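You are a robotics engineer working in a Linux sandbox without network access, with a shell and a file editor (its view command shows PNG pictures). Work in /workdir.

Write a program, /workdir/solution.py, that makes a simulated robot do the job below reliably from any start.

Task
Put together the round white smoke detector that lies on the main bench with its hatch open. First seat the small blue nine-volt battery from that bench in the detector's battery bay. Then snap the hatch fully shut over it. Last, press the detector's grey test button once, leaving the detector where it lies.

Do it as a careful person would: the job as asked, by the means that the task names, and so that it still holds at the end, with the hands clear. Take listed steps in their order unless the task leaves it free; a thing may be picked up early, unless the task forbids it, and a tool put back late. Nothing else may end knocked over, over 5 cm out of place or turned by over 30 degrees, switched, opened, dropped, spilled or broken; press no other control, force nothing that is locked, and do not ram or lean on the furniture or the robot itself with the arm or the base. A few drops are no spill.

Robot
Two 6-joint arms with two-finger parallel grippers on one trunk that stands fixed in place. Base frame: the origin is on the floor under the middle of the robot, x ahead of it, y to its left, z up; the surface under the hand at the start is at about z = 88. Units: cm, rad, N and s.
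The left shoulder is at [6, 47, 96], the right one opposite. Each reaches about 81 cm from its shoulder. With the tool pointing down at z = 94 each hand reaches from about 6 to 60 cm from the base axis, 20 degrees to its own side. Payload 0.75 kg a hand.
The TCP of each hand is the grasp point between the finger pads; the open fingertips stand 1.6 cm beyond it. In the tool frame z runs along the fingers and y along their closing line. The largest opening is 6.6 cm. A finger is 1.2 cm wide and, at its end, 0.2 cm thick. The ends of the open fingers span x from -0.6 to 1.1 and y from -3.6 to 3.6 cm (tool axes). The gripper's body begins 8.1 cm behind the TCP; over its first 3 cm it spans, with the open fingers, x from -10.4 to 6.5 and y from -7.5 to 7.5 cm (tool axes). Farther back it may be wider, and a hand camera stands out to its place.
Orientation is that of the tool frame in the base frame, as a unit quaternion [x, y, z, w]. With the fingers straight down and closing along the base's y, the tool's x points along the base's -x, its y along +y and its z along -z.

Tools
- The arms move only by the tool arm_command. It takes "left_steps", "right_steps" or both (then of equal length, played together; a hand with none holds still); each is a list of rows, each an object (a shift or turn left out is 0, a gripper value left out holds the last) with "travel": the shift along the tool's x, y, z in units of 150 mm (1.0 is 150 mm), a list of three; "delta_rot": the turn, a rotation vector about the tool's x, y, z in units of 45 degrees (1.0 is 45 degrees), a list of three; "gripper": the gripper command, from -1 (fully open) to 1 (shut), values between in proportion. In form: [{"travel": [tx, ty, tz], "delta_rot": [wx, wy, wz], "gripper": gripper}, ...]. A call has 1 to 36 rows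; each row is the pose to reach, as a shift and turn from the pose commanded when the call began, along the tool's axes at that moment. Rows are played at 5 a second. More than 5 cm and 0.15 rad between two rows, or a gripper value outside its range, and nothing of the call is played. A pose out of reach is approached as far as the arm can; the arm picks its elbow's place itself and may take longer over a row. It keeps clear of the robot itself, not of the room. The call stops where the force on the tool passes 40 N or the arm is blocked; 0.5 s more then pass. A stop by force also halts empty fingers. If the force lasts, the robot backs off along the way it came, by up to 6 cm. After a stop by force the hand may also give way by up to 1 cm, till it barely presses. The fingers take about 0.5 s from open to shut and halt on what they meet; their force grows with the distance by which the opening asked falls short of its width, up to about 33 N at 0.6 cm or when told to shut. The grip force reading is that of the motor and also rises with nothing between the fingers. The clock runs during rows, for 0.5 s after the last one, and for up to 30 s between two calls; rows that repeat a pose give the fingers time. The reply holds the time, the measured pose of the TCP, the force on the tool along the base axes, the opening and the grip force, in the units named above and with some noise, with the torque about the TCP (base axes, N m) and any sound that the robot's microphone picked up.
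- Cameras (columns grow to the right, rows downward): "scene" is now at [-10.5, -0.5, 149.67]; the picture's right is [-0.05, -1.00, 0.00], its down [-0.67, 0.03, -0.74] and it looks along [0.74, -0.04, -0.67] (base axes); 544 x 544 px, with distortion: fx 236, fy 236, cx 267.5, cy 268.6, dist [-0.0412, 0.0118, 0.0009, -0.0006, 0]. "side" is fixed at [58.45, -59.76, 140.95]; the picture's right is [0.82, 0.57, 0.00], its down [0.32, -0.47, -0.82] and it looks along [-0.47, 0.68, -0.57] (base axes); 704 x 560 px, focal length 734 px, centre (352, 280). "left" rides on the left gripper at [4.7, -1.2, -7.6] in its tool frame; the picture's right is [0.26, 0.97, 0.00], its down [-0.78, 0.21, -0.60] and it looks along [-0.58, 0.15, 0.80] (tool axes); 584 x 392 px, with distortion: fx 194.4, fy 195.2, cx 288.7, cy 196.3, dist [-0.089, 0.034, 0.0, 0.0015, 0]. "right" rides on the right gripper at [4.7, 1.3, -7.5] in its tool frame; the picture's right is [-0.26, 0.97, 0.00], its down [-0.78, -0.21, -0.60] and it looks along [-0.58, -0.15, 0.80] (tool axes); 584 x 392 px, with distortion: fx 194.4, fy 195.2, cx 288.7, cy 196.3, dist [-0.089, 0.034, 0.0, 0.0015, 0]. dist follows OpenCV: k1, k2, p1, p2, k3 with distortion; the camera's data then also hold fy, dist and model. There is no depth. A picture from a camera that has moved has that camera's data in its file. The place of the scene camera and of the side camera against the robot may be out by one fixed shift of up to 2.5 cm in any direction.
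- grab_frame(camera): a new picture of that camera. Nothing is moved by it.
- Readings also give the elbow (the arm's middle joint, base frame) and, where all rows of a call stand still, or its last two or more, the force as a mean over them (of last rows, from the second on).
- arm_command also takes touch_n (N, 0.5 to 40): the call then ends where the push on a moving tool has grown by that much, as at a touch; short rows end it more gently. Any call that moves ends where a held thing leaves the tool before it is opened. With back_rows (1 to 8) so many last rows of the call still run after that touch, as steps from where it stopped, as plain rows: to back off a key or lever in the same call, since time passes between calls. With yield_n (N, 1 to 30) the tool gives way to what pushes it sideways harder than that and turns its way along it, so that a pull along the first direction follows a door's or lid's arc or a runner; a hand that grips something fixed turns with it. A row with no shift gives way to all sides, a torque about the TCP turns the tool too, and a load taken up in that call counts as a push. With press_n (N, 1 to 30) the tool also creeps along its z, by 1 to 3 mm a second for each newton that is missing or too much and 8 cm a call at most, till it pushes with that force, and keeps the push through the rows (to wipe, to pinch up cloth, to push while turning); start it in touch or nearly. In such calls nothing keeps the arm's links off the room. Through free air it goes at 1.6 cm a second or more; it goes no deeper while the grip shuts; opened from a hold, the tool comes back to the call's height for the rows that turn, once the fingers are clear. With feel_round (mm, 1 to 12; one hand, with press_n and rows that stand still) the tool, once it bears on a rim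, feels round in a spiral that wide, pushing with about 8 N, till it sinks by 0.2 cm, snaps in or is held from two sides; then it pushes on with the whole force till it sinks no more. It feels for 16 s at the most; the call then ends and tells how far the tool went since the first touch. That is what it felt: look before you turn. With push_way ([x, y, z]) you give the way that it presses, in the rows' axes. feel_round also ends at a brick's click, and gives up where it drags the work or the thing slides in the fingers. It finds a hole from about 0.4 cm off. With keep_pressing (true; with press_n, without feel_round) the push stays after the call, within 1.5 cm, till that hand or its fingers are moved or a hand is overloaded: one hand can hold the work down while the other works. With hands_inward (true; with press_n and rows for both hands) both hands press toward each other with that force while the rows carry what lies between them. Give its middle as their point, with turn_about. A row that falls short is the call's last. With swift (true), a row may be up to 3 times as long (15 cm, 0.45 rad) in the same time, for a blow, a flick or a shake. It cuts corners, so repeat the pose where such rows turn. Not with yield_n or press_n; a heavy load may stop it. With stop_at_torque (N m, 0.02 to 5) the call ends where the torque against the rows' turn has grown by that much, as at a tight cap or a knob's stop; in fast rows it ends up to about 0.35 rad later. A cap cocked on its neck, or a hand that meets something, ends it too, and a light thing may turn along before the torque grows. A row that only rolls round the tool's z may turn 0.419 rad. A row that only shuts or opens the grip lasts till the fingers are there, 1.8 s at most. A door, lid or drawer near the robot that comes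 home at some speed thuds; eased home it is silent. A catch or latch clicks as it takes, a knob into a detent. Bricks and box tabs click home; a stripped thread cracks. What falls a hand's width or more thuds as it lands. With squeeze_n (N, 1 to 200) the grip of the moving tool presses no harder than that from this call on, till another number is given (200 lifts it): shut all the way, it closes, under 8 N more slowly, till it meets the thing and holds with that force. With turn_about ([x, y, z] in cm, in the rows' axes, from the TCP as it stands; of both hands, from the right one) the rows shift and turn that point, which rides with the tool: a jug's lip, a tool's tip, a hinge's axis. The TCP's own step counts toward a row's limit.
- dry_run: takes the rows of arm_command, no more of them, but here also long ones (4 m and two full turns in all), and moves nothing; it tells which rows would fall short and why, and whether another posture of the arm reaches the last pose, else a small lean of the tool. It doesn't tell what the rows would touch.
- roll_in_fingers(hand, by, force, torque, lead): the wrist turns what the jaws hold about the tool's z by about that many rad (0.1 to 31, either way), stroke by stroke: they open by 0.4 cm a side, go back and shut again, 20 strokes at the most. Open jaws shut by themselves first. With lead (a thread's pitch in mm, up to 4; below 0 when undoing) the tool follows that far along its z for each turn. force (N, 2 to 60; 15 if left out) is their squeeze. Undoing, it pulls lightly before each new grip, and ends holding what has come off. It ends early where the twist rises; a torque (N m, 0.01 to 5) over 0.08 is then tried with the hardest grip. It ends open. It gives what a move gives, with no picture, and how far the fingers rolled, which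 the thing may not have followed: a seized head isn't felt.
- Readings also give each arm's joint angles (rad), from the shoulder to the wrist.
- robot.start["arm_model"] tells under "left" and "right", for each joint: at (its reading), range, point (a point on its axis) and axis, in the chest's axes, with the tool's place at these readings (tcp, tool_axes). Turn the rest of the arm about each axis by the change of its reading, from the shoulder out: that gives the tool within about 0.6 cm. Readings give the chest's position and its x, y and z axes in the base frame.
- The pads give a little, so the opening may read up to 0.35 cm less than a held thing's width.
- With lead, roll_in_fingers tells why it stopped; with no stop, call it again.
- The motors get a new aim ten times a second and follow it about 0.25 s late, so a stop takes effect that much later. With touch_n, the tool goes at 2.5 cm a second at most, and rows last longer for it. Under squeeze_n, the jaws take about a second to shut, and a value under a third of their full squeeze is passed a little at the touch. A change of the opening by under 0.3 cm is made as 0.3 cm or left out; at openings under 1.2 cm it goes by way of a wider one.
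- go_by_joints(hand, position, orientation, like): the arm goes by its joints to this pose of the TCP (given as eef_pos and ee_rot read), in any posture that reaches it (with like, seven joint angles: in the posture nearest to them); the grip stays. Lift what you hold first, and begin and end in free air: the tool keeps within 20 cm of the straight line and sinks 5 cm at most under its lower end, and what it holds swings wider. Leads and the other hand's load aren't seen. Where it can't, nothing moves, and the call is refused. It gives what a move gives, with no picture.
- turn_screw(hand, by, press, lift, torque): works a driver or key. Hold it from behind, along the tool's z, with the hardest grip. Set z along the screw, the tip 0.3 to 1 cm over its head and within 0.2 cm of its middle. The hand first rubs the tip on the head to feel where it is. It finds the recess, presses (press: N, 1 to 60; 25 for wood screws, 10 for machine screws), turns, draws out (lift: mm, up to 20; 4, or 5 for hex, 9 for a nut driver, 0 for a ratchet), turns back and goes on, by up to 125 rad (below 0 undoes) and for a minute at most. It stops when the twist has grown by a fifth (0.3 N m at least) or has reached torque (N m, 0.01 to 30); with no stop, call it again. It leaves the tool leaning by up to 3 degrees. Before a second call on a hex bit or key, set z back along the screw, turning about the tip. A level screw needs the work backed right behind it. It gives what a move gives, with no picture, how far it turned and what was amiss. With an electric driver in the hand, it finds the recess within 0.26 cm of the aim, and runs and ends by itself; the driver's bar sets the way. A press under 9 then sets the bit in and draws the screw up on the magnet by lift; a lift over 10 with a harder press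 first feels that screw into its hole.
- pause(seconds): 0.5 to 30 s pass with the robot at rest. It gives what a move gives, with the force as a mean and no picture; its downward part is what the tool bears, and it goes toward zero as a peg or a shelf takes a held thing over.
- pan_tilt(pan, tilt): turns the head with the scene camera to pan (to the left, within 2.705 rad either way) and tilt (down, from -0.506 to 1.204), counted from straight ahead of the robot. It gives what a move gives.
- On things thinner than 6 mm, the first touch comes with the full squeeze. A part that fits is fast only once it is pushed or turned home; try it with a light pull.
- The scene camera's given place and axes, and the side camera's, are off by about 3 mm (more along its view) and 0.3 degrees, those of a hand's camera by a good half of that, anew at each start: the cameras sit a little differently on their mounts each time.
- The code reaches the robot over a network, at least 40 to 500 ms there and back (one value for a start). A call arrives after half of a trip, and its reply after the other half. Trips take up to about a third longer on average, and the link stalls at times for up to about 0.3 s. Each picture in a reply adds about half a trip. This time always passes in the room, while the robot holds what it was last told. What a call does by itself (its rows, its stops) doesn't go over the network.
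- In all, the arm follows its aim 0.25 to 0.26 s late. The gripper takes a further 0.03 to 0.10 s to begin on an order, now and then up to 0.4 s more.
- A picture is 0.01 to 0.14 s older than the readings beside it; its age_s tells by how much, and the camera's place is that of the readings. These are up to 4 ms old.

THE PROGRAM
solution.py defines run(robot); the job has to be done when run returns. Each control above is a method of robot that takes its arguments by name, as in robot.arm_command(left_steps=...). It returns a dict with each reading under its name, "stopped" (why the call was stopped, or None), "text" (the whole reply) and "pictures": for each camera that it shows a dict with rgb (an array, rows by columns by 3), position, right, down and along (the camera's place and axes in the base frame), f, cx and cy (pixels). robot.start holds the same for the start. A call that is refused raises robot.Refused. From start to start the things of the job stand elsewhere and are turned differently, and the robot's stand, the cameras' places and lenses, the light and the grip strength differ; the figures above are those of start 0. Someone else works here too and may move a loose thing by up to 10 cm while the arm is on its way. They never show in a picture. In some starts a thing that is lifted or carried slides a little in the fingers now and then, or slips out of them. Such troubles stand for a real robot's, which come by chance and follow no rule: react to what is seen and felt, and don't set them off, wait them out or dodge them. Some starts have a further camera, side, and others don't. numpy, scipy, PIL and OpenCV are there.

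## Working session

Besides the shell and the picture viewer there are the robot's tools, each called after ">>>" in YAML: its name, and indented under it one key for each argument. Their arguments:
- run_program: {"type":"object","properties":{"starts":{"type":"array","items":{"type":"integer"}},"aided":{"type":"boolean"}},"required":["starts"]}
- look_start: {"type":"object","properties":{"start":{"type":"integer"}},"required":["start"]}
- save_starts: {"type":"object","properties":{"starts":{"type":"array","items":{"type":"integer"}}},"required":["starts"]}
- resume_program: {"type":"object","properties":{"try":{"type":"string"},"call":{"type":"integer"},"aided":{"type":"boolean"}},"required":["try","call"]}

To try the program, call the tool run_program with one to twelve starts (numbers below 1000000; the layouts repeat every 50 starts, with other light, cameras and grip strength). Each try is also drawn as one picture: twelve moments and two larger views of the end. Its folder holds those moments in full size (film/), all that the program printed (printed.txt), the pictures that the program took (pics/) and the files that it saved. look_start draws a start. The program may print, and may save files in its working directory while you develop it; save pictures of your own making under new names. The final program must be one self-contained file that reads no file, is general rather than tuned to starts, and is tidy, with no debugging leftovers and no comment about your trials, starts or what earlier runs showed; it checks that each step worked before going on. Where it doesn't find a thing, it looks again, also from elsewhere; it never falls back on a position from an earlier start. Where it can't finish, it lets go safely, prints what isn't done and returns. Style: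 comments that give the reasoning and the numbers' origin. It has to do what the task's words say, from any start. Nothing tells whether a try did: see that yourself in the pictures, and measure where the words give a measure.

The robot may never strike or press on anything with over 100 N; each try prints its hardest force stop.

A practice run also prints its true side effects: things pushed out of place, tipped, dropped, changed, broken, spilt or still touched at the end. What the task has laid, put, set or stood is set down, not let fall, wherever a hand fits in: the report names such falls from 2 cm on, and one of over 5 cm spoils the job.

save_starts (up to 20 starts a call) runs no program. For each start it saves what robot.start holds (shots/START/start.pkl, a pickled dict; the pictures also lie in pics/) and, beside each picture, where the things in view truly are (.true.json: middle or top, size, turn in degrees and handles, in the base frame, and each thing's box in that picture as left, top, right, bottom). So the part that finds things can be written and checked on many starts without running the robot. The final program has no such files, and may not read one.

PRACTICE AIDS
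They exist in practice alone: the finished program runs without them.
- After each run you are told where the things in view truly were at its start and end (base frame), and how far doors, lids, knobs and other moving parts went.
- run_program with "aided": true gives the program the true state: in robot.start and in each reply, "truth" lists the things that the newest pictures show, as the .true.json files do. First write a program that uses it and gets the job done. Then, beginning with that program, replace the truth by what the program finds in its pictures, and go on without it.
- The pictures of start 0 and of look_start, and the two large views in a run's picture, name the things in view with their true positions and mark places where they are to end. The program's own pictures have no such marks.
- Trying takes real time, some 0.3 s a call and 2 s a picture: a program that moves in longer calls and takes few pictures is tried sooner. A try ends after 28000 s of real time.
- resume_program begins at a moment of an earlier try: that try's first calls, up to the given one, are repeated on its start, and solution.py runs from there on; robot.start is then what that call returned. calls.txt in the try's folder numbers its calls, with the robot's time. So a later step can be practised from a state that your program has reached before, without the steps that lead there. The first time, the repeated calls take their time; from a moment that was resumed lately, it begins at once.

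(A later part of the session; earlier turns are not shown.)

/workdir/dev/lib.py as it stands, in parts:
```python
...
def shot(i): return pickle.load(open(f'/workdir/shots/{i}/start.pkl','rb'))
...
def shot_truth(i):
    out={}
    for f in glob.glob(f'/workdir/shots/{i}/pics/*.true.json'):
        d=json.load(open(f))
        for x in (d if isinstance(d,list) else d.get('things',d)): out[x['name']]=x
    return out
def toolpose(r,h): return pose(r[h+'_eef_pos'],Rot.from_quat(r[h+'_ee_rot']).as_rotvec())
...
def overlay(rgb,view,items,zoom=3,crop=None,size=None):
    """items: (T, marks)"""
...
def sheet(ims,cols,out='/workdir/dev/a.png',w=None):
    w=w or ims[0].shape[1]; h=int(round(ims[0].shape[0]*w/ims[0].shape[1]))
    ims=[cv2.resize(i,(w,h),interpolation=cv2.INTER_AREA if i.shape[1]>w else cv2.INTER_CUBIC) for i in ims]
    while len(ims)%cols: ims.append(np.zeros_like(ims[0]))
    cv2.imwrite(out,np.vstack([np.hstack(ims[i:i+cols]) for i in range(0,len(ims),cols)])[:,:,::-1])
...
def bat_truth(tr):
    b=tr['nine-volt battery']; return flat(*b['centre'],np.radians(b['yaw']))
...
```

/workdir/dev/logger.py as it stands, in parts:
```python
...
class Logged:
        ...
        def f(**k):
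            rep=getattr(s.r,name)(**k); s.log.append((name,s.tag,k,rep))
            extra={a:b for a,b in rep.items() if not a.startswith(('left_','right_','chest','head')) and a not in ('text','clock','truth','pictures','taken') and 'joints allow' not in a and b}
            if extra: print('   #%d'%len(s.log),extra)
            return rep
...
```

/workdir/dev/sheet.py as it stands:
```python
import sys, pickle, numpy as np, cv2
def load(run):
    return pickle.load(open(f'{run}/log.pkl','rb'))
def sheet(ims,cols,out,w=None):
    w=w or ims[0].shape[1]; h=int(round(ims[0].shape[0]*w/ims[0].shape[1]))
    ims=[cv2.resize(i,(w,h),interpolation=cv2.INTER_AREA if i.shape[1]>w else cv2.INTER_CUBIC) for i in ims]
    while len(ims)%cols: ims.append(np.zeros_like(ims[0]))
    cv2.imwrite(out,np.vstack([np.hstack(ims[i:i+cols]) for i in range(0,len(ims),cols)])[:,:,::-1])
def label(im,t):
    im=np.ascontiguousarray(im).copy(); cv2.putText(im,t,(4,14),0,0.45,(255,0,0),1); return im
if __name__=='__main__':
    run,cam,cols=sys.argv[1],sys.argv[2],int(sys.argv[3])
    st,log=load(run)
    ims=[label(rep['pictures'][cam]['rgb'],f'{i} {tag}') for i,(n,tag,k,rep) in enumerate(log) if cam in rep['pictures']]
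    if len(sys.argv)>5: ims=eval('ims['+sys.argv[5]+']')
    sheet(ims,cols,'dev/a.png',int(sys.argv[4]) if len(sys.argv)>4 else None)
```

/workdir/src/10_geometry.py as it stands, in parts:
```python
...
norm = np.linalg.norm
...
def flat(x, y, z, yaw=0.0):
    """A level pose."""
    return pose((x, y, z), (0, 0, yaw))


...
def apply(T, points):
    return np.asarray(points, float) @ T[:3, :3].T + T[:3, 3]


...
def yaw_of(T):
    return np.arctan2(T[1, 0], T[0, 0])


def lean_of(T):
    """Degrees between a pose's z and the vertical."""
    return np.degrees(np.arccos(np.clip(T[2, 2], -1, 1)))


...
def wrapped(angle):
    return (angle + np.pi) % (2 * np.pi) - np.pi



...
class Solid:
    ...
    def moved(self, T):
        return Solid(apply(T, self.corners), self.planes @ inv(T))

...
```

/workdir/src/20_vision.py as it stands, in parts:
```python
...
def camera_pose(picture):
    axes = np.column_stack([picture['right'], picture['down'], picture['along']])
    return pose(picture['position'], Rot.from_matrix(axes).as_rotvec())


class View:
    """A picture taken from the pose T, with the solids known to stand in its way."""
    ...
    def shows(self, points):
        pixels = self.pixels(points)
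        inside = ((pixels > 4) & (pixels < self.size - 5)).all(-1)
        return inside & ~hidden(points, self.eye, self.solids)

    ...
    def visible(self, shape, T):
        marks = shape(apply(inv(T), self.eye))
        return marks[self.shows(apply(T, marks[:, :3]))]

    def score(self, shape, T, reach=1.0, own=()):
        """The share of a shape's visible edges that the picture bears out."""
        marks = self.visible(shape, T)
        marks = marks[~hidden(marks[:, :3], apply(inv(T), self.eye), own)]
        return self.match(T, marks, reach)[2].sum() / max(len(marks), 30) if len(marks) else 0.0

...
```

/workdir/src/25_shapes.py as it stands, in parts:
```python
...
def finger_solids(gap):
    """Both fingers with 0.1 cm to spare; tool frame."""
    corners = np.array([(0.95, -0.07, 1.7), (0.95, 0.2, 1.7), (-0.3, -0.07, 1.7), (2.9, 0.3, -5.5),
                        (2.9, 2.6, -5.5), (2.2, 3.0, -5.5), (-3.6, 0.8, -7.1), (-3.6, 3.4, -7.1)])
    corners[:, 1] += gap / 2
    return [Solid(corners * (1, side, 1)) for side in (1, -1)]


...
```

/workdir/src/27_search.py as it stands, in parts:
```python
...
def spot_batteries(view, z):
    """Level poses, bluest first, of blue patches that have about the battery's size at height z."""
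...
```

View /workdir/start0/pics/000_scene.png

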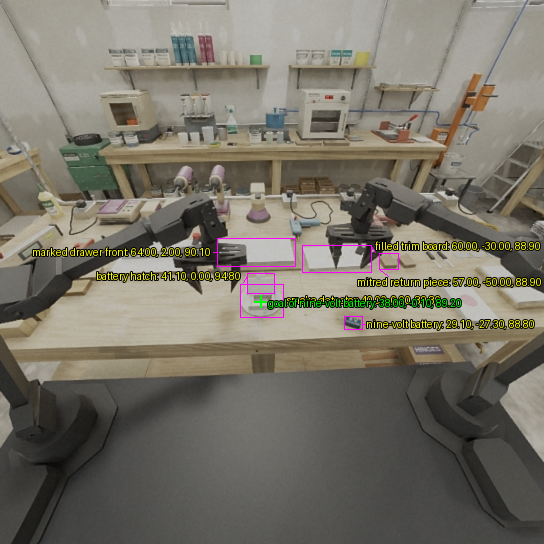

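```bash
cd /workdir; ls runs/009_start14 runs/009_start14/pics | head -80; cat runs/009_start14/printed.txt | head -80; cat runs/009_start14/calls.txt | head -80
```

```text
runs/009_start14:
calls.txt
film
film.png
log.pkl
pics
printed.txt
solution.py

runs/009_start14/pics:
000_left.json
000_left.png
000_right.json
000_right.png
000_scene.json
000_scene.png
000_side.json
000_side.png
005_right.json
005_right.png
015_right.json
015_right.png
020_left.json
020_left.png
022_left.json
022_left.png
025_left.json
025_left.png
027_left.json
027_left.png
029_side.json
029_side.png
031_left.json
031_left.png
034_left.json
034_left.png
035_left.json
035_left.png
037_left.json
037_left.png
040_left.json
040_left.png
042_left.json
042_left.png
044_left.json
044_left.png
047_side.json
047_side.png
048_left.json
048_left.png
050_left.json
050_left.png
053_left.json
053_left.png
055_left.json
055_left.png
058_left.json
058_left.png
059_side.json
059_side.png
061_left.json
061_left.png
064_left.json
064_left.png
066_left.json
066_left.png
#4 at bat [34.3, -13.9, 88.8] -110.0 0 det [40.0, 10.0, 89.8] -90.0 hatch 105.0 spr -0.0 tip [ 25.84  30.19 106.07] F [6.8, -6.8, 3.8] gap 6.6 5.01
#11 put bat [32.5, 0.2, 88.8] -109.0 0 det [40.0, 10.0, 89.8] -90.0 hatch 105.0 spr -0.0 tip [ 25.8   30.25 106.06] F [3.7, -4.4, 0.0] gap 6.6 4.49
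#15 high bat [32.5, 0.2, 88.8] -109.0 0 det [40.0, 10.0, 89.8] -90.0 hatch 105.0 spr -0.0 tip [ 32.71  -0.15 100.13] F [-7.9, 20.7, -7.7] gap 6.6 4.49
#17 mid bat [32.5, 0.2, 88.8] -109.0 0 det [40.0, 10.0, 89.8] -90.0 hatch 105.0 spr -0.0 tip [32.4   0.31 93.13] F [1.4, -4.9, 6.8] gap 6.6 4.49
#19 low bat [32.5, 0.2, 88.8] -109.0 0 det [40.0, 10.0, 89.8] -90.0 hatch 105.0 spr -0.0 tip [32.59  0.1  90.01] F [0.6, -4.3, 5.8] gap 6.6 4.49
#21 at bat [32.5, 0.2, 88.8] -109.0 0 det [40.0, 10.0, 89.8] -90.0 hatch 105.0 spr -0.0 tip [32.52  0.3  89.07] F [-2.6, 4.8, 2.4] gap 6.6 4.49
#22  bat [32.5, 0.2, 88.8] -109.0 0 det [40.0, 10.0, 89.8] -90.0 hatch 105.0 spr -0.0 tip [32.52  0.3  89.07] F [-2.6, 4.8, 2.4] gap 6.6 4.49
#24 shut bat [32.7, 0.8, 88.9] -109.0 0 det [40.0, 10.0, 89.8] -90.0 hatch 105.0 spr -0.0 tip [32.55  0.31 89.02] F [1.6, -4.2, 6.2] gap 4.76 4.49
#26 lifted bat [32.6, 0.8, 93.4] -109.0 1 det [40.0, 10.0, 89.8] -90.0 hatch 105.0 spr -0.0 tip [32.46  0.39 93.52] F [0.5, 2.3, -9.8] gap 4.76 4.49
#27 a bat [32.6, 0.8, 93.4] -109.0 0 det [40.0, 10.0, 89.8] -90.0 hatch 105.0 spr -0.0 tip [32.46  0.39 93.52] F [0.5, 2.3, -9.8] gap 4.76 4.49
#29 b bat [35.6, 9.6, 93.4] -90.0 5 det [40.0, 10.0, 89.8] -90.0 hatch 105.0 spr -0.0 tip [35.44  9.16 93.73] F [6.0, -12.8, -2.7] gap 4.73 4.49
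#31 c bat [36.8, 9.8, 93.4] -89.0 5 det [40.0, 10.0, 89.8] -90.0 hatch 105.0 spr -0.0 tip [36.68  9.37 93.68] F [-9.2, 14.5, -2.2] gap 4.73 4.49
#33 d bat [38.0, 9.6, 93.0] -90.0 5 det [40.0, 10.0, 89.8] -90.0 hatch 105.0 spr -0.0 tip [37.87  9.21 93.31] F [-10.0, 14.9, -2.5] gap 4.73 4.49
#35 e bat [38.1, 9.6, 92.7] -91.0 5 det [40.0, 10.0, 89.8] -90.0 hatch 105.0 spr -0.0 tip [37.96  9.17 93.01] F [-2.6, 2.8, 1.8] gap 4.73 4.49
#37  bat [37.9, 9.7, 92.6] -90.0 5 det [40.0, 10.0, 89.8] -90.0 hatch 105.0 spr -0.0 tip [37.76  9.26 92.87] F [-6.0, 10.9, -0.7] gap 4.73 4.49
#38 f bat [37.9, 9.7, 92.6] -90.0 5 det [40.0, 10.0, 89.8] -90.0 hatch 105.0 spr -0.0 tip [37.76  9.26 92.87] F [-6.0, 10.9, -0.7] gap 4.73 4.49
#40 g bat [38.0, 9.5, 92.4] -90.0 5 det [40.0, 10.0, 89.8] -90.0 hatch 105.0 spr -0.0 tip [37.88  9.12 92.66] F [-7.7, 13.4, -1.1] gap 4.73 4.49
#42 h bat [38.1, 9.5, 92.2] -90.0 5 det [40.0, 10.0, 89.8] -90.0 hatch 105.0 spr -0.0 tip [37.96  9.04 92.43] F [-1.9, 2.3, 3.0] gap 4.73 4.49
#44 h bat [38.1, 9.5, 92.1] -90.0 2 det [40.0, 10.0, 89.8] -90.0 hatch 105.0 spr 0.03 tip [38.02  9.01 92.34] F [4.6, -10.4, 12.3] gap 4.73 4.49
#46 i bat [38.1, 9.2, 92.1] -90.0 2 det [40.0, 10.0, 89.8] -90.0 hatch 105.0 spr 0.25 tip [38.04  8.8  92.32] F [7.7, -13.0, 12.8] gap 4.73 4.49
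#47  bat [38.1, 9.3, 92.1] -90.0 2 det [40.0, 10.0, 89.8] -90.0 hatch 105.0 spr 0.23 tip [38.04  8.8  92.32] F [7.7, -13.0, 12.8] gap 4.73 4.49
#49 released bat [38.0, 9.1, 91.1] -90.0 30 det [40.0, 10.0, 89.8] -90.0 hatch 105.0 spr -0.0 tip [38.07  8.9  92.35] F [1.4, -0.1, 0.7] gap 5.33 4.49
#51 up bat [38.0, 9.4, 91.1] -90.0 28 det [40.0, 10.0, 89.8] -90.0 hatch 105.0 spr -0.0 tip [37.64  9.36 94.11] F [-0.4, 0.9, -9.5] gap 5.33 4.49
#53 shut bat [38.0, 9.4, 91.1] -90.0 28 det [40.0, 10.0, 89.8] -90.0 hatch 105.0 spr -0.0 tip [37.62  9.15 94.49] F [1.2, -3.0, -6.6] gap 0.0 4.49
1 2.4 s arm_command
2 6.9 s arm_command
3 9.4 s arm_command
4 10.0 s grab_frame
5 12.0 s arm_command
6 13.8 s arm_command
7 16.8 s arm_command
8 18.8 s arm_command
9 20.7 s arm_command
10 24.1 s arm_command
11 24.5 s grab_frame
12 29.0 s arm_command
13 37.2 s arm_command
14 39.3 s arm_command
15 39.8 s grab_frame
16 42.2 s arm_command
17 42.6 s grab_frame
18 44.9 s arm_command
19 45.4 s grab_frame
20 47.5 s arm_command
21 48.0 s grab_frame
22 48.8 s grab_frame
23 50.8 s arm_command
24 51.4 s grab_frame
25 53.9 s arm_command
26 54.5 s grab_frame
27 55.2 s grab_frame
28 58.2 s arm_command
29 58.6 s grab_frame
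30 60.7 s arm_command
31 61.2 s grab_frame
32 63.3 s arm_command
33 63.8 s grab_frame
34 65.6 s arm_command
35 66.1 s grab_frame
36 67.9 s arm_command
37 68.5 s grab_frame
38 69.2 s grab_frame
39 71.0 s arm_command
40 71.5 s grab_frame
41 73.3 s arm_command
42 73.9 s grab_frame
43 75.7 s arm_command
44 76.2 s grab_frame
45 78.1 s arm_command
46 78.5 s grab_frame
47 79.3 s grab_frame
48 82.1 s arm_command
49 82.7 s grab_frame
50 85.0 s arm_command
51 85.5 s grab_frame
52 87.7 s arm_command
53 88.2 s grab_frame
```

```bash
cd /workdir; python3 dev/sheet.py runs/009_start14 left 3 584 "0:18:2"; cp dev/a.png dev/b.png; python3 dev/sheet.py runs/009_start14 side 2 704; cat shots/0/pics/000_scene.true.json | head -c 3000
```

```text
{"time_s": 0.0, "things": [{"name": "nine-volt battery", "centre": [29.1, -27.3, 88.8], "size": [4.8, 2.6, 1.7], "yaw": -115.0, "tilt": 0, "foot_top_z": [88.0, 89.7], "box": [344, 316, 362, 329]}, {"name": "detector battery bay", "top": [38.0, -0.1, 89.2], "size": [5.3, 3.0], "yaw": -90.0}, {"name": "battery hatch", "centre": [41.1, 0.0, 94.8], "handles": [[42.0, 0.0, 97.7]], "moves": "turns", "axis": [0.0, 1.0, 0.0], "pivot": [40.3, 0.0, 91.7], "now": 105.0, "shut_open": [0.0, 105.0], "box": [247, 273, 274, 293]}, {"name": "detector test button", "centre": [43.0, 1.0, 92.2], "handles": [[43.0, 1.0, 92.7]], "moves": "slides", "axis": [0.0, 0.0, -1.0], "now": -0.0, "shut_open": [0.0, 0.4]}, {"name": "battery contact springs", "centre": [38.0, -2.5, 90.2], "moves": "slides", "axis": [0.0, -1.0, 0.0], "now": -0.0, "shut_open": [0.0, 0.5]}, {"name": "smoke detector", "centre": [40.0, 0.0, 89.8], "size": [14.0, 14.0, 3.6], "yaw": -90.0, "tilt": 0, "foot_top_z": [88.0, 91.6], "box": [240, 284, 283, 317]}, {"name": "filled trim board", "centre": [60.0,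 -30.0, 88.9], "size": [24.0, 13.0, 1.8], "yaw": -88.0, "tilt": 0, "foot_top_z": [88.0, 89.8], "box": [302, 245, 371, 272]}, {"name": "mitred return piece", "centre": [57.0, -50.0, 88.9], "size": [5.0, 7.0, 1.8], "yaw": -90.0, "tilt": 0, "foot_top_z": [88.0, 89.8], "box": [379, 253, 398, 269]}, {"name": "marked drawer front", "centre": [64.0, 2.0, 90.1], "size": [30.0, 15.0, 1.8], "yaw": -90.0, "tilt": 0, "foot_top_z": [89.2, 91.0], "box": [217, 238, 295, 266]}]}
```

View /workdir/dev/b.png

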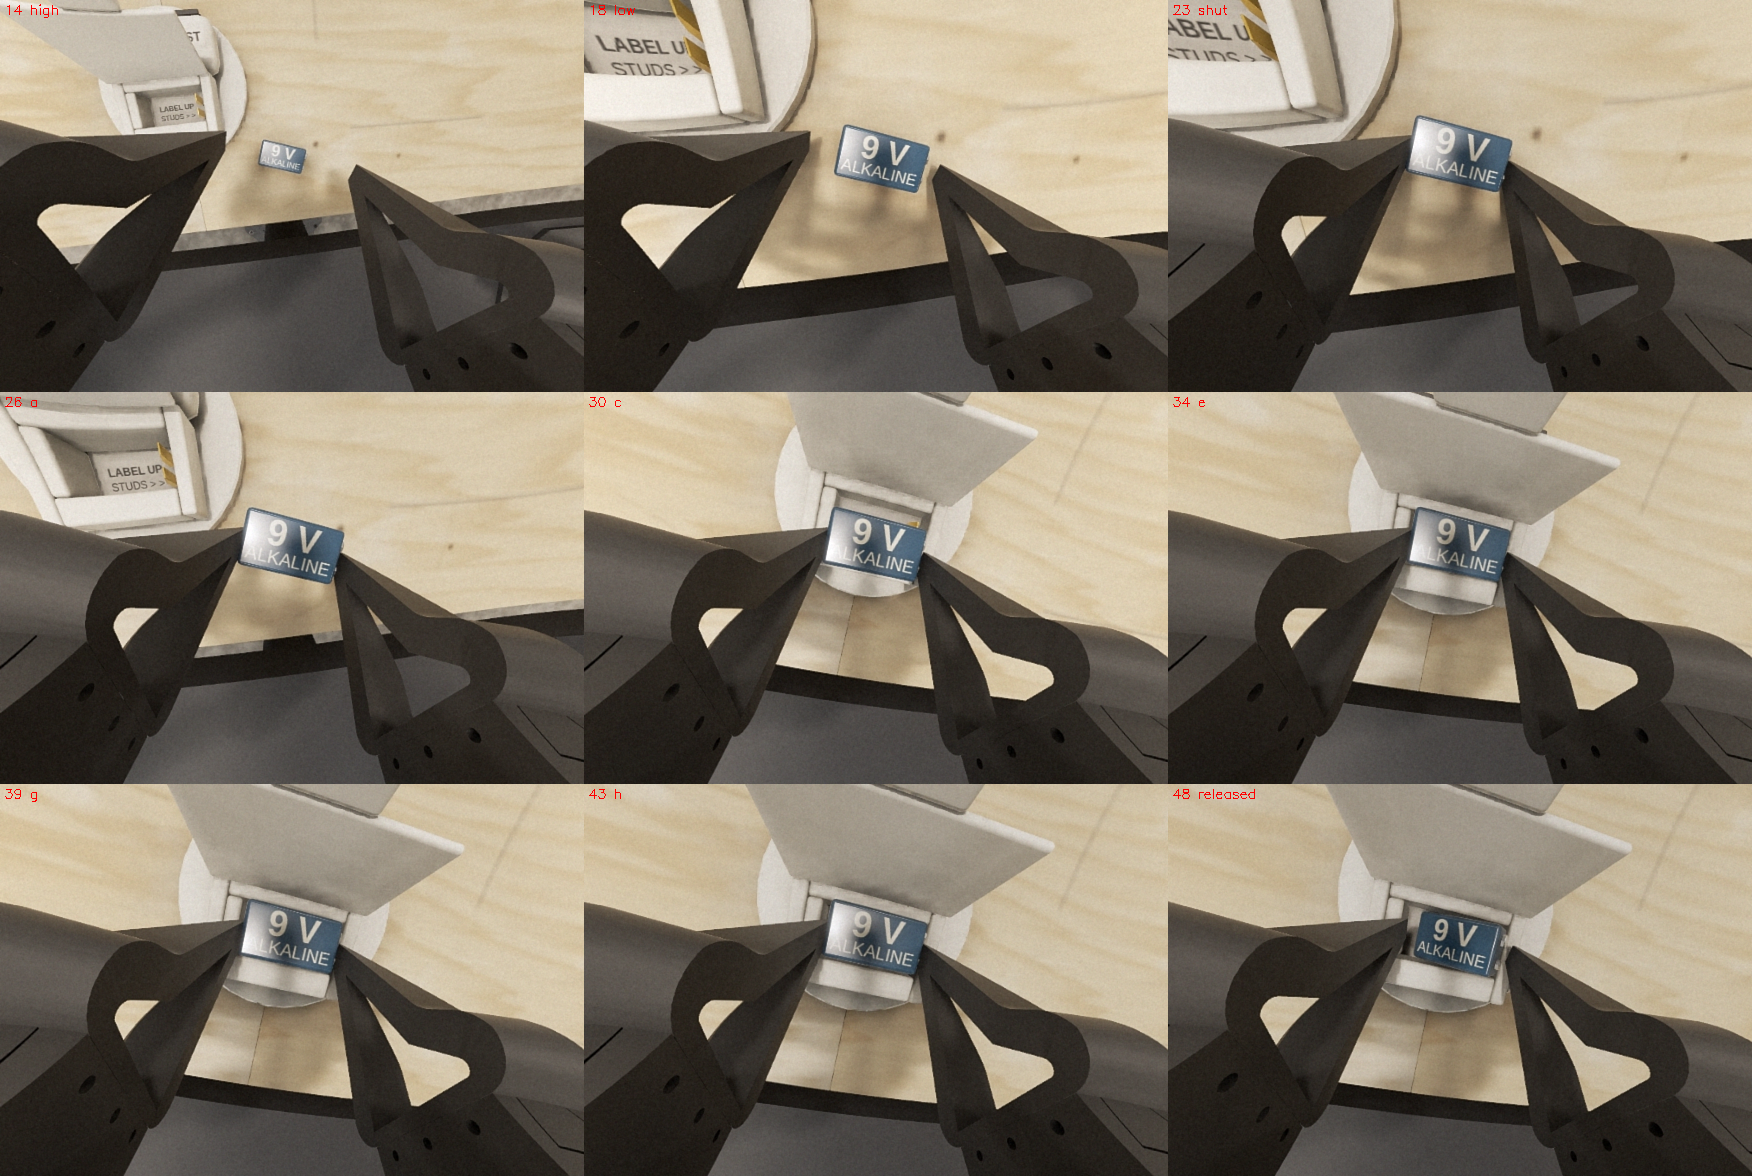

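View /workdir/dev/a.png

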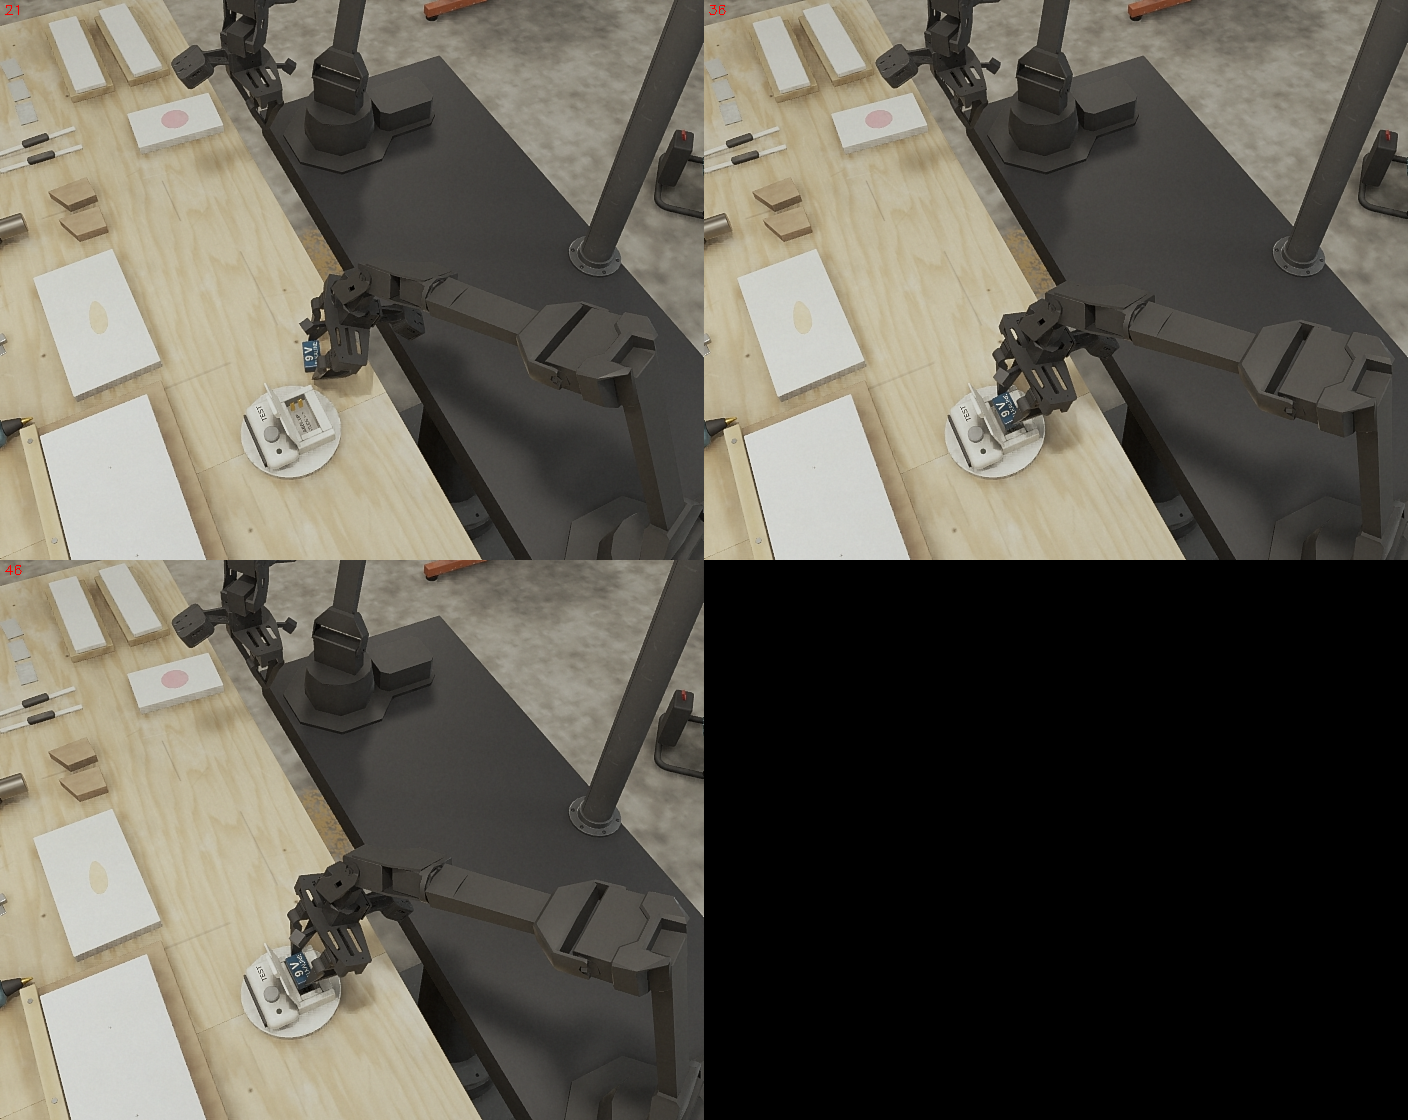

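```bash
cd /workdir; cat > dev/w1.py <<'EOF'
exec(open('/workdir/dev/lib.py').read())
for i in range(40):
    s=shot(i); tr=shot_truth(i)
    b=tr['nine-volt battery']; d=tr['smoke detector']
    others=[(k[:12],v['centre'][:2]) for k,v in tr.items() if 'centre' in v and 'size' in v and k not in ('nine-volt battery','smoke detector') and v['centre'][0]<62 and abs(v['centre'][1])<50]
    print(i,'bat',b['centre'][:2],b['yaw'],'det',d['centre'][:2],d['yaw'],'L',np.round(s['left_eef_pos']),'R',np.round(s['right_eef_pos']),'side' in s['pictures'],np.round(s['head pan, tilt'],2),others)
s=shot(0)
print(s['arm_model']['left'])
EOF
python3 dev/w1.py
```

```text
0 bat [29.1, -27.3] -115.0 det [40.0, 0.0] -90.0 L [ 27.  10. 108.] R [ 34. -24. 108.] True [-0.05  0.73] [('filled trim ', [60.0, -30.0])]
1 bat [40.6, -30.7] 88.0 det [45.0, 0.0] -90.0 L [ 28.   9. 108.] R [ 26. -12. 108.] True [-0.28  0.78] []
2 bat [46.6, -29.9] 50.0 det [40.0, 0.0] -90.0 L [ 28.   6. 108.] R [ 26. -13. 113.] True [-0.24  0.66] [('filled trim ', [60.0, -30.0])]
3 bat [41.9, -18.9] 9.0 det [40.0, 5.0] -90.0 L [ 26.  13. 108.] R [ 28.  -9. 108.] True [0.13 0.84] [('filled trim ', [60.0, -25.0])]
4 bat [36.5, -20.7] -95.0 det [35.0, 5.0] -90.0 L [ 27.  12. 112.] R [ 28.  -9. 108.] True [0.   1.02] [('filled trim ', [55.0, -25.0]), ('marked drawe', [59.0, 7.0])]
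5 bat [44.6, -1.1] 18.0 det [40.0, 10.0] -90.0 L [ 30.  18. 111.] R [ 29.  -4. 108.] True [0.25 0.8 ] [('filled trim ', [60.0, -20.0])]
6 bat [29.5, -13.4] -63.0 det [40.0, 15.0] -90.0 L [ 31.  28. 116.] R [ 30. -47. 116.] True [0.18 0.86] [('mitred retur', [57.0, -35.0])]
7 bat [46.9, -12.6] 93.0 det [45.0, 5.0] -90.0 L [ 27.  10. 108.] R [ 27. -10. 108.] True [-0.24  0.96] []
8 bat [29.4, -15.3] -53.0 det [40.0, 0.0] -90.0 L [ 27.  11. 108.] R [ 27. -11. 108.] True [0.06 0.72] [('filled trim ', [60.0, -30.0])]
9 bat [36.7, -14.5] 29.0 det [45.0, 5.0] -90.0 L [ 32.  16. 112.] R [ 27. -12. 108.] True [-0.18  0.9 ] []
10 bat [38.6, -11.6] -110.0 det [40.0, 0.0] -90.0 L [ 28.   8. 108.] R [ 27. -10. 108.] True [-0.32  0.79] [('filled trim ', [60.0, -30.0])]
11 bat [43.6, -9.5] 99.0 det [35.0, 10.0] -90.0 L [ 34.  25. 108.] R [ 28.  -6. 108.] True [0.13 0.99] [('marked drawe', [59.0, 12.0]), ('filled trim ', [55.0, -20.0])]
12 bat [38.2, -22.2] 38.0 det [35.0, 0.0] -90.0 L [ 27.  11. 111.] R [ 26. -12. 108.] True [-0.36  0.73] [('marked drawe', [59.0, 2.0]), ('filled trim ', [55.0, -30.0])]
13 bat [43.9, -23.8] 177.0 det [40.0, 0.0] -90.0 L [ 27.   9. 108.] R [ 30. -19. 108.] True [-0.01  0.97] [('filled trim ', [60.0, -30.0])]
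14 bat [34.3, -13.9] -110.0 det [40.0, 10.0] -90.0 L [ 30.  19. 111.] R [ 28.  -8. 108.] True [0.04 0.96] [('filled trim ', [60.0, -20.0])]
15 bat [29.8, -12.6] -53.0 det [40.0, 0.0] -90.0 L [ 28.   8. 108.] R [ 32. -16. 108.] True [0.08 0.85] [('filled trim ', [60.0, -30.0])]
16 bat [32.5, -5.7] -174.0 det [45.0, 5.0] -90.0 L [ 31.  18. 108.] R [ 27. -10. 108.] True [-0.13  0.76] []
17 bat [41.7, -15.4] -32.0 det [40.0, 15.0] -90.0 L [ 31.  28. 115.] R [ 29.  -4. 108.] True [0.05 0.79] [('filled trim ', [60.0, -15.0])]
18 bat [35.0, -15.4] -18.0 det [40.0, 5.0] -90.0 L [ 31.  17. 108.] R [ 26. -12. 108.] True [-0.01  1.03] [('filled trim ', [60.0, -25.0])]
19 bat [36.7, -7.2] 77.0 det [40.0, 10.0] -90.0 L [ 30.  18. 108.] R [ 28.  -9. 111.] True [-0.05  1.03] [('filled trim ', [60.0, -20.0])]
20 bat [37.9, -18.6] 51.0 det [35.0, 0.0] -90.0 L [ 27.  11. 108.] R [ 30. -19. 108.] True [-0.3  0.8] [('filled trim ', [55.0, -30.0]), ('marked drawe', [59.0, 2.0])]
21 bat [32.6, -15.5] -4.0 det [35.0, 5.0] -90.0 L [ 27.  11. 108.] R [ 27. -12. 112.] True [-0.28  0.93] [('marked drawe', [59.0, 7.0]), ('filled trim ', [55.0, -25.0])]
22 bat [44.1, -12.6] 91.0 det [45.0, 10.0] -90.0 L [ 35.  23. 108.] R [ 28.  -9. 111.] True [-0.14  1.03] []
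23 bat [36.9, -11.1] 12.0 det [35.0, 10.0] -90.0 L [ 31.  17. 108.] R [ 29.  -5. 108.] True [0.25 0.77] [('marked drawe', [59.0, 12.0]), ('filled trim ', [55.0, -20.0])]
24 bat [36.0, -10.6] -4.0 det [40.0, 5.0] -90.0 L [ 31.  18. 112.] R [ 27. -12. 111.] True [0.18 0.8 ] [('filled trim ', [60.0, -25.0])]
25 bat [42.3, -23.4] -110.0 det [35.0, 5.0] -90.0 L [ 27.  11. 108.] R [ 27. -11. 112.] True [-0.06  0.89] [('marked drawe', [59.0, 7.0]), ('filled trim ', [55.0, -25.0])]
26 bat [49.5, -7.0] -28.0 det [45.0, 10.0] -90.0 L [ 29.  21. 114.] R [ 28.  -8. 108.] True [0.24 0.86] []
27 bat [34.7, -14.4] -137.0 det [40.0, 10.0] -90.0 L [ 34.  25. 108.] R [ 28.  -8. 108.] True [0.03 0.96] [('filled trim ', [60.0, -20.0])]
28 bat [39.0, -10.3] 164.0 det [35.0, 5.0] -90.0 L [ 31.  18. 112.] R [ 27. -10. 108.] True [0.1 1.1] [('marked drawe', [59.0, 7.0]), ('filled trim ', [55.0, -25.0])]
29 bat [33.0, -21.2] -110.0 det [40.0, 5.0] -90.0 L [ 27.  11. 112.] R [ 27. -11. 108.] True [-0.27  0.7 ] [('filled trim ', [60.0, -25.0])]
30 bat [51.3, -10.6] -26.0 det [45.0, 0.0] -90.0 L [ 27.  11. 108.] R [ 31. -17. 108.] True [0.04 0.65] []
31 bat [36.4, -25.2] -125.0 det [35.0, 5.0] -90.0 L [ 27.  11. 108.] R [ 27. -12. 108.] True [-0.32  0.82] [('marked drawe', [59.0, 7.0]), ('filled trim ', [55.0, -25.0])]
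32 bat [26.5, -15.5] 63.0 det [35.0, 5.0] -90.0 L [ 27.  12. 108.] R [ 26. -12. 108.] True [-0.14  1.03] [('filled trim ', [55.0, -25.0]), ('marked drawe', [59.0, 7.0])]
33 bat [42.2, -8.0] -123.0 det [45.0, 5.0] -90.0 L [ 26.  12. 108.] R [ 28.  -9. 108.] True [-0.06  0.94] []
34 bat [37.9, -20.7] -132.0 det [45.0, 10.0] -90.0 L [ 35.  23. 108.] R [ 28.  -9. 108.] True [-0.15  0.57] []
35 bat [43.0, -24.3] -96.0 det [45.0, 0.0] -90.0 L [ 28.   7. 111.] R [ 31. -17. 108.] True [-0.04  0.8 ] []
36 bat [33.5, -14.2] -88.0 det [40.0, 15.0] -90.0 L [ 37.  33. 112.] R [ 29.  -1. 108.] True [-0.03  0.87] [('filled trim ', [60.0, -15.0])]
37 bat [27.0, -17.8] -169.0 det [40.0, 5.0] -90.0 L [ 27.  11. 108.] R [ 28.  -8. 108.] True [0.03 0.82] [('filled trim ', [60.0, -25.0])]
38 bat [41.7, -15.5] -19.0 det [35.0, 10.0] -90.0 L [ 30.  19. 112.] R [ 28.  -7. 108.] True [-0.09  0.92] [('filled trim ', [55.0, -20.0]), ('marked drawe', [59.0, 12.0]), ('mitred retur', [52.0, -40.0])]
39 bat [49.2, -23.9] 63.0 det [45.0, 0.0] -90.0 L [ 27.  11. 112.] R [ 31. -17. 108.] True [-0.09  0.8 ] []
{'at': [1.04999, 0.25604, 0.0, 1.15541, 0.00157, 1.74254, 1.04877], 'range': [[-3.05433, 3.05433], [-1.81514, 1.22173], [0.0, 0.0], [0.03491, 3.10669], [-3.05433, 3.05433], [-1.8326, 2.19911], [-3.05433, 3.05433]], 'point': [[6.0, 47.0, -4.8], [6.0, 47.0, 0.0], [6.0, 47.0, 0.0], [12.65, 35.41, 27.51], [22.47, 18.29, 30.69], [27.39, 9.72, 32.28], [27.31, 9.83, 21.8]], 'axis': [[0.0, 0.0, -1.0], [0.8674, 0.4977, 0.0], [0.0, 0.0, 0.0], [0.8674, 0.4977, 0.0], [-0.4913, 0.8564, -0.1587], [0.8675, 0.4974, -0.0015], [0.0074, -0.01, 0.9999]], 'slides': [False, False, False, False, False, False, False], 'tcp': [27.25, 9.92, 12.3], 'tool_axes': [[-1.0, 0.0006, 0.0066], [0.0006, 1.0, 0.01], [-0.0066, 0.01, -0.9999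]]}
```

```bash
cd /workdir; cat >> src/27_search.py <<'EOF'


def label_score(view, T):
    return view.score(lambda eye: LABEL, T, 1.0, [BATTERY_BODY])


def follow_battery(view, guesses):
    """The label-up battery's pose near one of the guesses, or None."""
    spread, fits = (1.5, 1.5, 1.5, 5, 5, 10), []
    for guess in guesses:
        for reaches in ((3, 2), (16, 12, 8, 4, 2)):
            T = view.fit(battery_outline, guess, spread, reaches)
            T = view.fit(battery_edges, T, spread, (2, 2, 1.5), guess)
            fits.append((view.score(battery_outline, T), label_score(view, T), T))
    outline, label, T = max(fits, key=lambda fit: fit[0] + fit[1])
    return T if outline > 0.5 and label > 0.5 else None


def find_battery(view, z):
    """The battery's pose, wherever it lies in the picture near the height z, or None."""
    for patch in spot_batteries(view, z)[:3]:
        T = follow_battery(view, [patch, patch @ flat(0, 0, 0, np.pi)])
        if T is not None:
            return T
    return None
EOF
cat > dev/w2.py <<'EOF'
exec(open('/workdir/dev/lib.py').read())
ims=[]
def both(v,patch):
    out=[]
    for guess in (patch, patch @ flat(0, 0, 0, np.pi)):
        spread=(1.5, 1.5, 1.5, 5, 5, 10)
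        fits=[]
        for reaches in ((3, 2), (16, 12, 8, 4, 2)):
            T = v.fit(battery_outline, guess, spread, reaches)
            T = v.fit(battery_edges, T, spread, (2, 2, 1.5), guess)
            fits.append((v.score(battery_outline, T), label_score(v, T), T))
        out.append(max(fits,key=lambda f:f[0]+f[1]))
    return out
for i in range(40):
    s=shot(i); tr=shot_truth(i); B=bat_truth(tr)
    h='right'
    p=s['pictures'][h]; Tt=toolpose(s,h); v=View(p,camera_pose(p),[f.moved(Tt) for f in finger_solids(6.6)])
    vis=v.shows(apply(B,BATTERY_BOX.corners)).mean()
    t=time.time(); P=spot_batteries(v,89); 
    print(i,'vis %.1f'%vis,'dist %.0f'%norm(B[:3,3]-v.eye),len(P),end=' ')
    for patch in P[:2]:
        o=both(v,patch)
        for a,b,T in o: print('| %.2f %.2f'%(a,b),np.round(T[:3,3]-B[:3,3],1),'%4.0f'%np.degrees(wrapped(yaw_of(T)-yaw_of(B))),'%2.0f'%lean_of(T),end=' ')
        a,b,T=max(o,key=lambda f:f[0]+f[1])
        ims.append(label(overlay(p['rgb'],v,[(T,v.visible(battery_edges,T))],size=250),f'{i} {a:.2f} {b:.2f}'))
    print('%.1fs'%(time.time()-t))
sheet(ims[:42],7)
EOF
python3 dev/w2.py
```

```text
0 vis 1.0 dist 28 1 | 0.98 0.41 [-0.5 -1.6 -0.9] -179  2 | 0.98 0.78 [-0.6 -1.8 -0.7]    1  3 0.2s
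1 vis 0.1 dist 39 0 0.0s
2 vis 0.5 dist 44 1 | 0.91 0.54 [ 0.3 -0.2 -1.9]    2  2 | 0.90 0.30 [ 0.  -0.3 -1.8] -179  1 0.2s
3 vis 1.0 dist 35 1 | 0.95 0.53 [ 1.9 -0.9 -0.9]   -1  2 | 0.95 0.31 [ 1.5 -0.8 -0.7]  177  2 0.2s
4 vis 0.5 dist 33 1 | 0.95 0.52 [ 1.2 -0.4 -1. ] -178  2 | 0.95 0.70 [ 1.3 -0.7 -1.3]    2  2 0.2s
5 vis 1.0 dist 34 1 | 0.92 0.50 [ 0.6 -0.9 -2. ]    5  4 | 0.93 0.31 [ 0.3 -1.  -1.8] -175  6 0.2s
6 vis 0.5 dist 48 1 | 0.82 0.27 [ 3.4 -2.4 -2.5]  170  5 | 0.82 0.67 [ 3.6 -2.5 -2.7]  -10  5 0.2s
7 vis 1.0 dist 37 1 | 0.74 0.20 [-0.2  1.9 -0.8]    2  2 | 0.74 0.21 [-0.2  1.7 -0.9] -178  3 0.2s
8 vis 1.0 dist 29 1 | 0.95 0.24 [-0.9  0.2 -1.2]  179  2 | 0.95 0.57 [-0.7 -0.  -1.2]   -1  2 0.1s
9 vis 1.0 dist 31 1 | 0.94 0.45 [ 1.   0.8 -1.3]    3  1 | 0.94 0.26 [ 0.9  0.7 -1.3] -178  0 0.1s
10 vis 1.0 dist 32 1 | 0.91 0.24 [ 1.  -1.1 -1. ]  175  2 | 0.91 0.45 [ 0.9 -1.3 -1. ]   -5  2 0.2s
11 vis 1.0 dist 34 1 | 0.90 0.42 [ 1.6  0.9 -0.5]    2  2 | 0.90 0.24 [ 1.6  0.7 -0.4] -179  1 0.1s
12 vis 0.9 dist 34 1 | 0.94 0.38 [ 1.9 -1.7 -1.4]   -1  2 | 0.94 0.20 [ 1.7 -1.9 -1.4]  179  2 0.1s
13 vis 1.0 dist 33 1 | 0.87 0.60 [ 2.5 -1.3 -0.7]    1  2 | 0.93 0.38 [ 2.7 -1.3 -0.5] -179  4 0.1s
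14 vis 1.0 dist 30 1 | 0.98 0.40 [-0.7  1.  -1.9] -180  4 | 0.98 0.83 [-0.8  0.8 -1.7]   -1  2 0.1s
15 vis 1.0 dist 27 1 | 0.13 0.16 [ 0.4 -0.7 -0.7] -131  1 | 0.15 0.13 [ 0.7 -0.7 -0.9]   48  0 0.1s
16 vis 1.0 dist 29 1 | 0.85 0.13 [ 0.3  0.3 -1. ] -174  5 | 0.86 0.31 [ 0.   0.2 -1. ]    6  4 0.1s
17 vis 1.0 dist 35 1 | 0.96 0.30 [-0.9 -1.9 -0.8]  179  4 | 0.95 0.36 [-0.6 -2.2 -1. ]   -1  3 0.1s
18 vis 1.0 dist 30 1 | 0.90 0.18 [ 1.4 -0.2 -1.3] -179  3 | 0.91 0.34 [ 1.7 -0.3 -1.4]    1  2 0.1s
19 vis 1.0 dist 33 1 | 0.93 0.60 [ 0.1  1.  -1. ]    1  3 | 0.93 0.34 [ 0.   0.7 -1.1] -179  3 0.1s
20 vis 1.0 dist 30 1 | 0.96 0.61 [ 0.6 -0.6 -1.4]    6  2 | 0.96 0.23 [ 0.5 -0.8 -1.4] -174  2 0.2s
21 vis 1.0 dist 33 1 | 0.98 0.38 [ 0.3 -1.3 -1.8] -179  2 | 0.98 0.73 [ 0.5 -1.3 -1.8]    1  1 0.1s
22 vis 1.0 dist 37 1 | 0.94 0.52 [-0.3 -1.  -1.6]   -5  1 | 0.94 0.38 [-0.4 -1.3 -1.6]  174  2 0.2s
23 vis 1.0 dist 31 1 | 0.97 0.72 [ 0.2  0.8 -1.6]    3  1 | 0.97 0.38 [-0.1  0.8 -1.6] -178  3 0.1s
24 vis 1.0 dist 33 1 | 0.92 0.34 [ 1.4 -0.8 -1.1] -178  4 | 0.92 0.57 [ 1.7 -0.9 -1.4]    2  1 0.1s
25 vis 1.0 dist 39 1 | 0.96 0.35 [ 4.1 -2.3 -0.3] -180  2 | 0.96 0.50 [ 4.1 -2.5 -0.4]   -0  2 0.1s
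26 vis 1.0 dist 38 1 | 0.75 0.16 [ 0.1 -0.6 -0.9] -180  2 | 0.75 0.18 [ 0.3 -0.7 -0.9]    0  3 0.1s
27 vis 1.0 dist 30 1 | 0.97 0.34 [ 0.6 -0.1 -1.1]  176  2 | 0.97 0.73 [ 0.4 -0.2 -1.1]   -3  0 0.1s
28 vis 1.0 dist 32 1 | 0.74 0.42 [ 0.  -2.1 -0.4]    1  3 | 0.89 0.25 [ 0.6 -2.2 -0.7] -178  8 0.1s
29 vis 0.9 dist 31 1 | 0.98 0.37 [-0.3  1.5 -1.4] -179  3 | 0.98 0.90 [-0.4  1.3 -1.4]    0  2 0.1s
30 vis 1.0 dist 37 1 | 0.95 0.34 [ 2.5  1.7 -0.2] -177  2 | 0.95 0.55 [ 2.9  1.7 -0.4]    2  4 0.1s
31 vis 0.5 dist 34 1 | 0.42 0.36 [ 1.9  0.8 -0. ]  -90  1 | 0.60 0.24 [2.8 0.2 0.4]   90  1 0.1s
32 vis 1.0 dist 28 2 | 0.97 0.85 [-0.3 -0.3 -0.8]   -3  2 | 0.97 0.34 [-0.4 -0.5 -0.8]  177  3 | 0.42 0.24 [53.3 -3.9  0.9]   17  2 | 0.48 0.22 [53.  -4.3  1. ] -168  3 0.3s
33 vis 1.0 dist 33 2 | 0.93 0.31 [ 1.7 -0.1 -1.5]  179  1 | 0.93 0.55 [ 1.6 -0.3 -1.5]   -0  1 | 0.00 0.00 [32.7 25.9  0.2]  159  0 | 0.00 0.00 [32.7 25.9  0.2]  -21  0 0.2s
34 vis 0.5 dist 34 1 | 0.95 0.29 [ 0.8  0.  -1.5] -179  2 | 0.95 0.61 [ 0.6 -0.1 -1.5]    1  2 0.1s
35 vis 1.0 dist 33 2 | 0.97 0.39 [ 0.8  1.1 -2. ] -178  2 | 0.97 0.73 [ 0.8  0.9 -2. ]    2  1 | 0.00 0.00 [35.2 34.2  0.2]  170  0 | 0.00 0.00 [35.2 34.2  0.2]  -10  0 0.2s
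36 vis 1.0 dist 32 1 | 0.97 0.38 [ 0.1 -1.8 -1.1] -179  3 | 0.97 0.70 [ 0.2 -2.1 -1.2]   -0  2 0.1s
37 vis 1.0 dist 29 1 | 0.95 0.32 [-0.2  0.1 -0.9]  179  2 | 0.95 0.79 [-0.4 -0.  -1. ]   -0  1 0.1s
38 vis 1.0 dist 34 1 | 0.97 0.38 [-0.3 -0.2 -1. ]  176  4 | 0.97 0.64 [ 0.1 -0.4 -1.3]   -3  2 0.1s
39 vis 1.0 dist 36 1 | 0.89 0.36 [ 2.3  0.3 -0.4]    0  1 | 0.89 0.17 [ 2.2  0.1 -0.3]  180  1 0.1s
```

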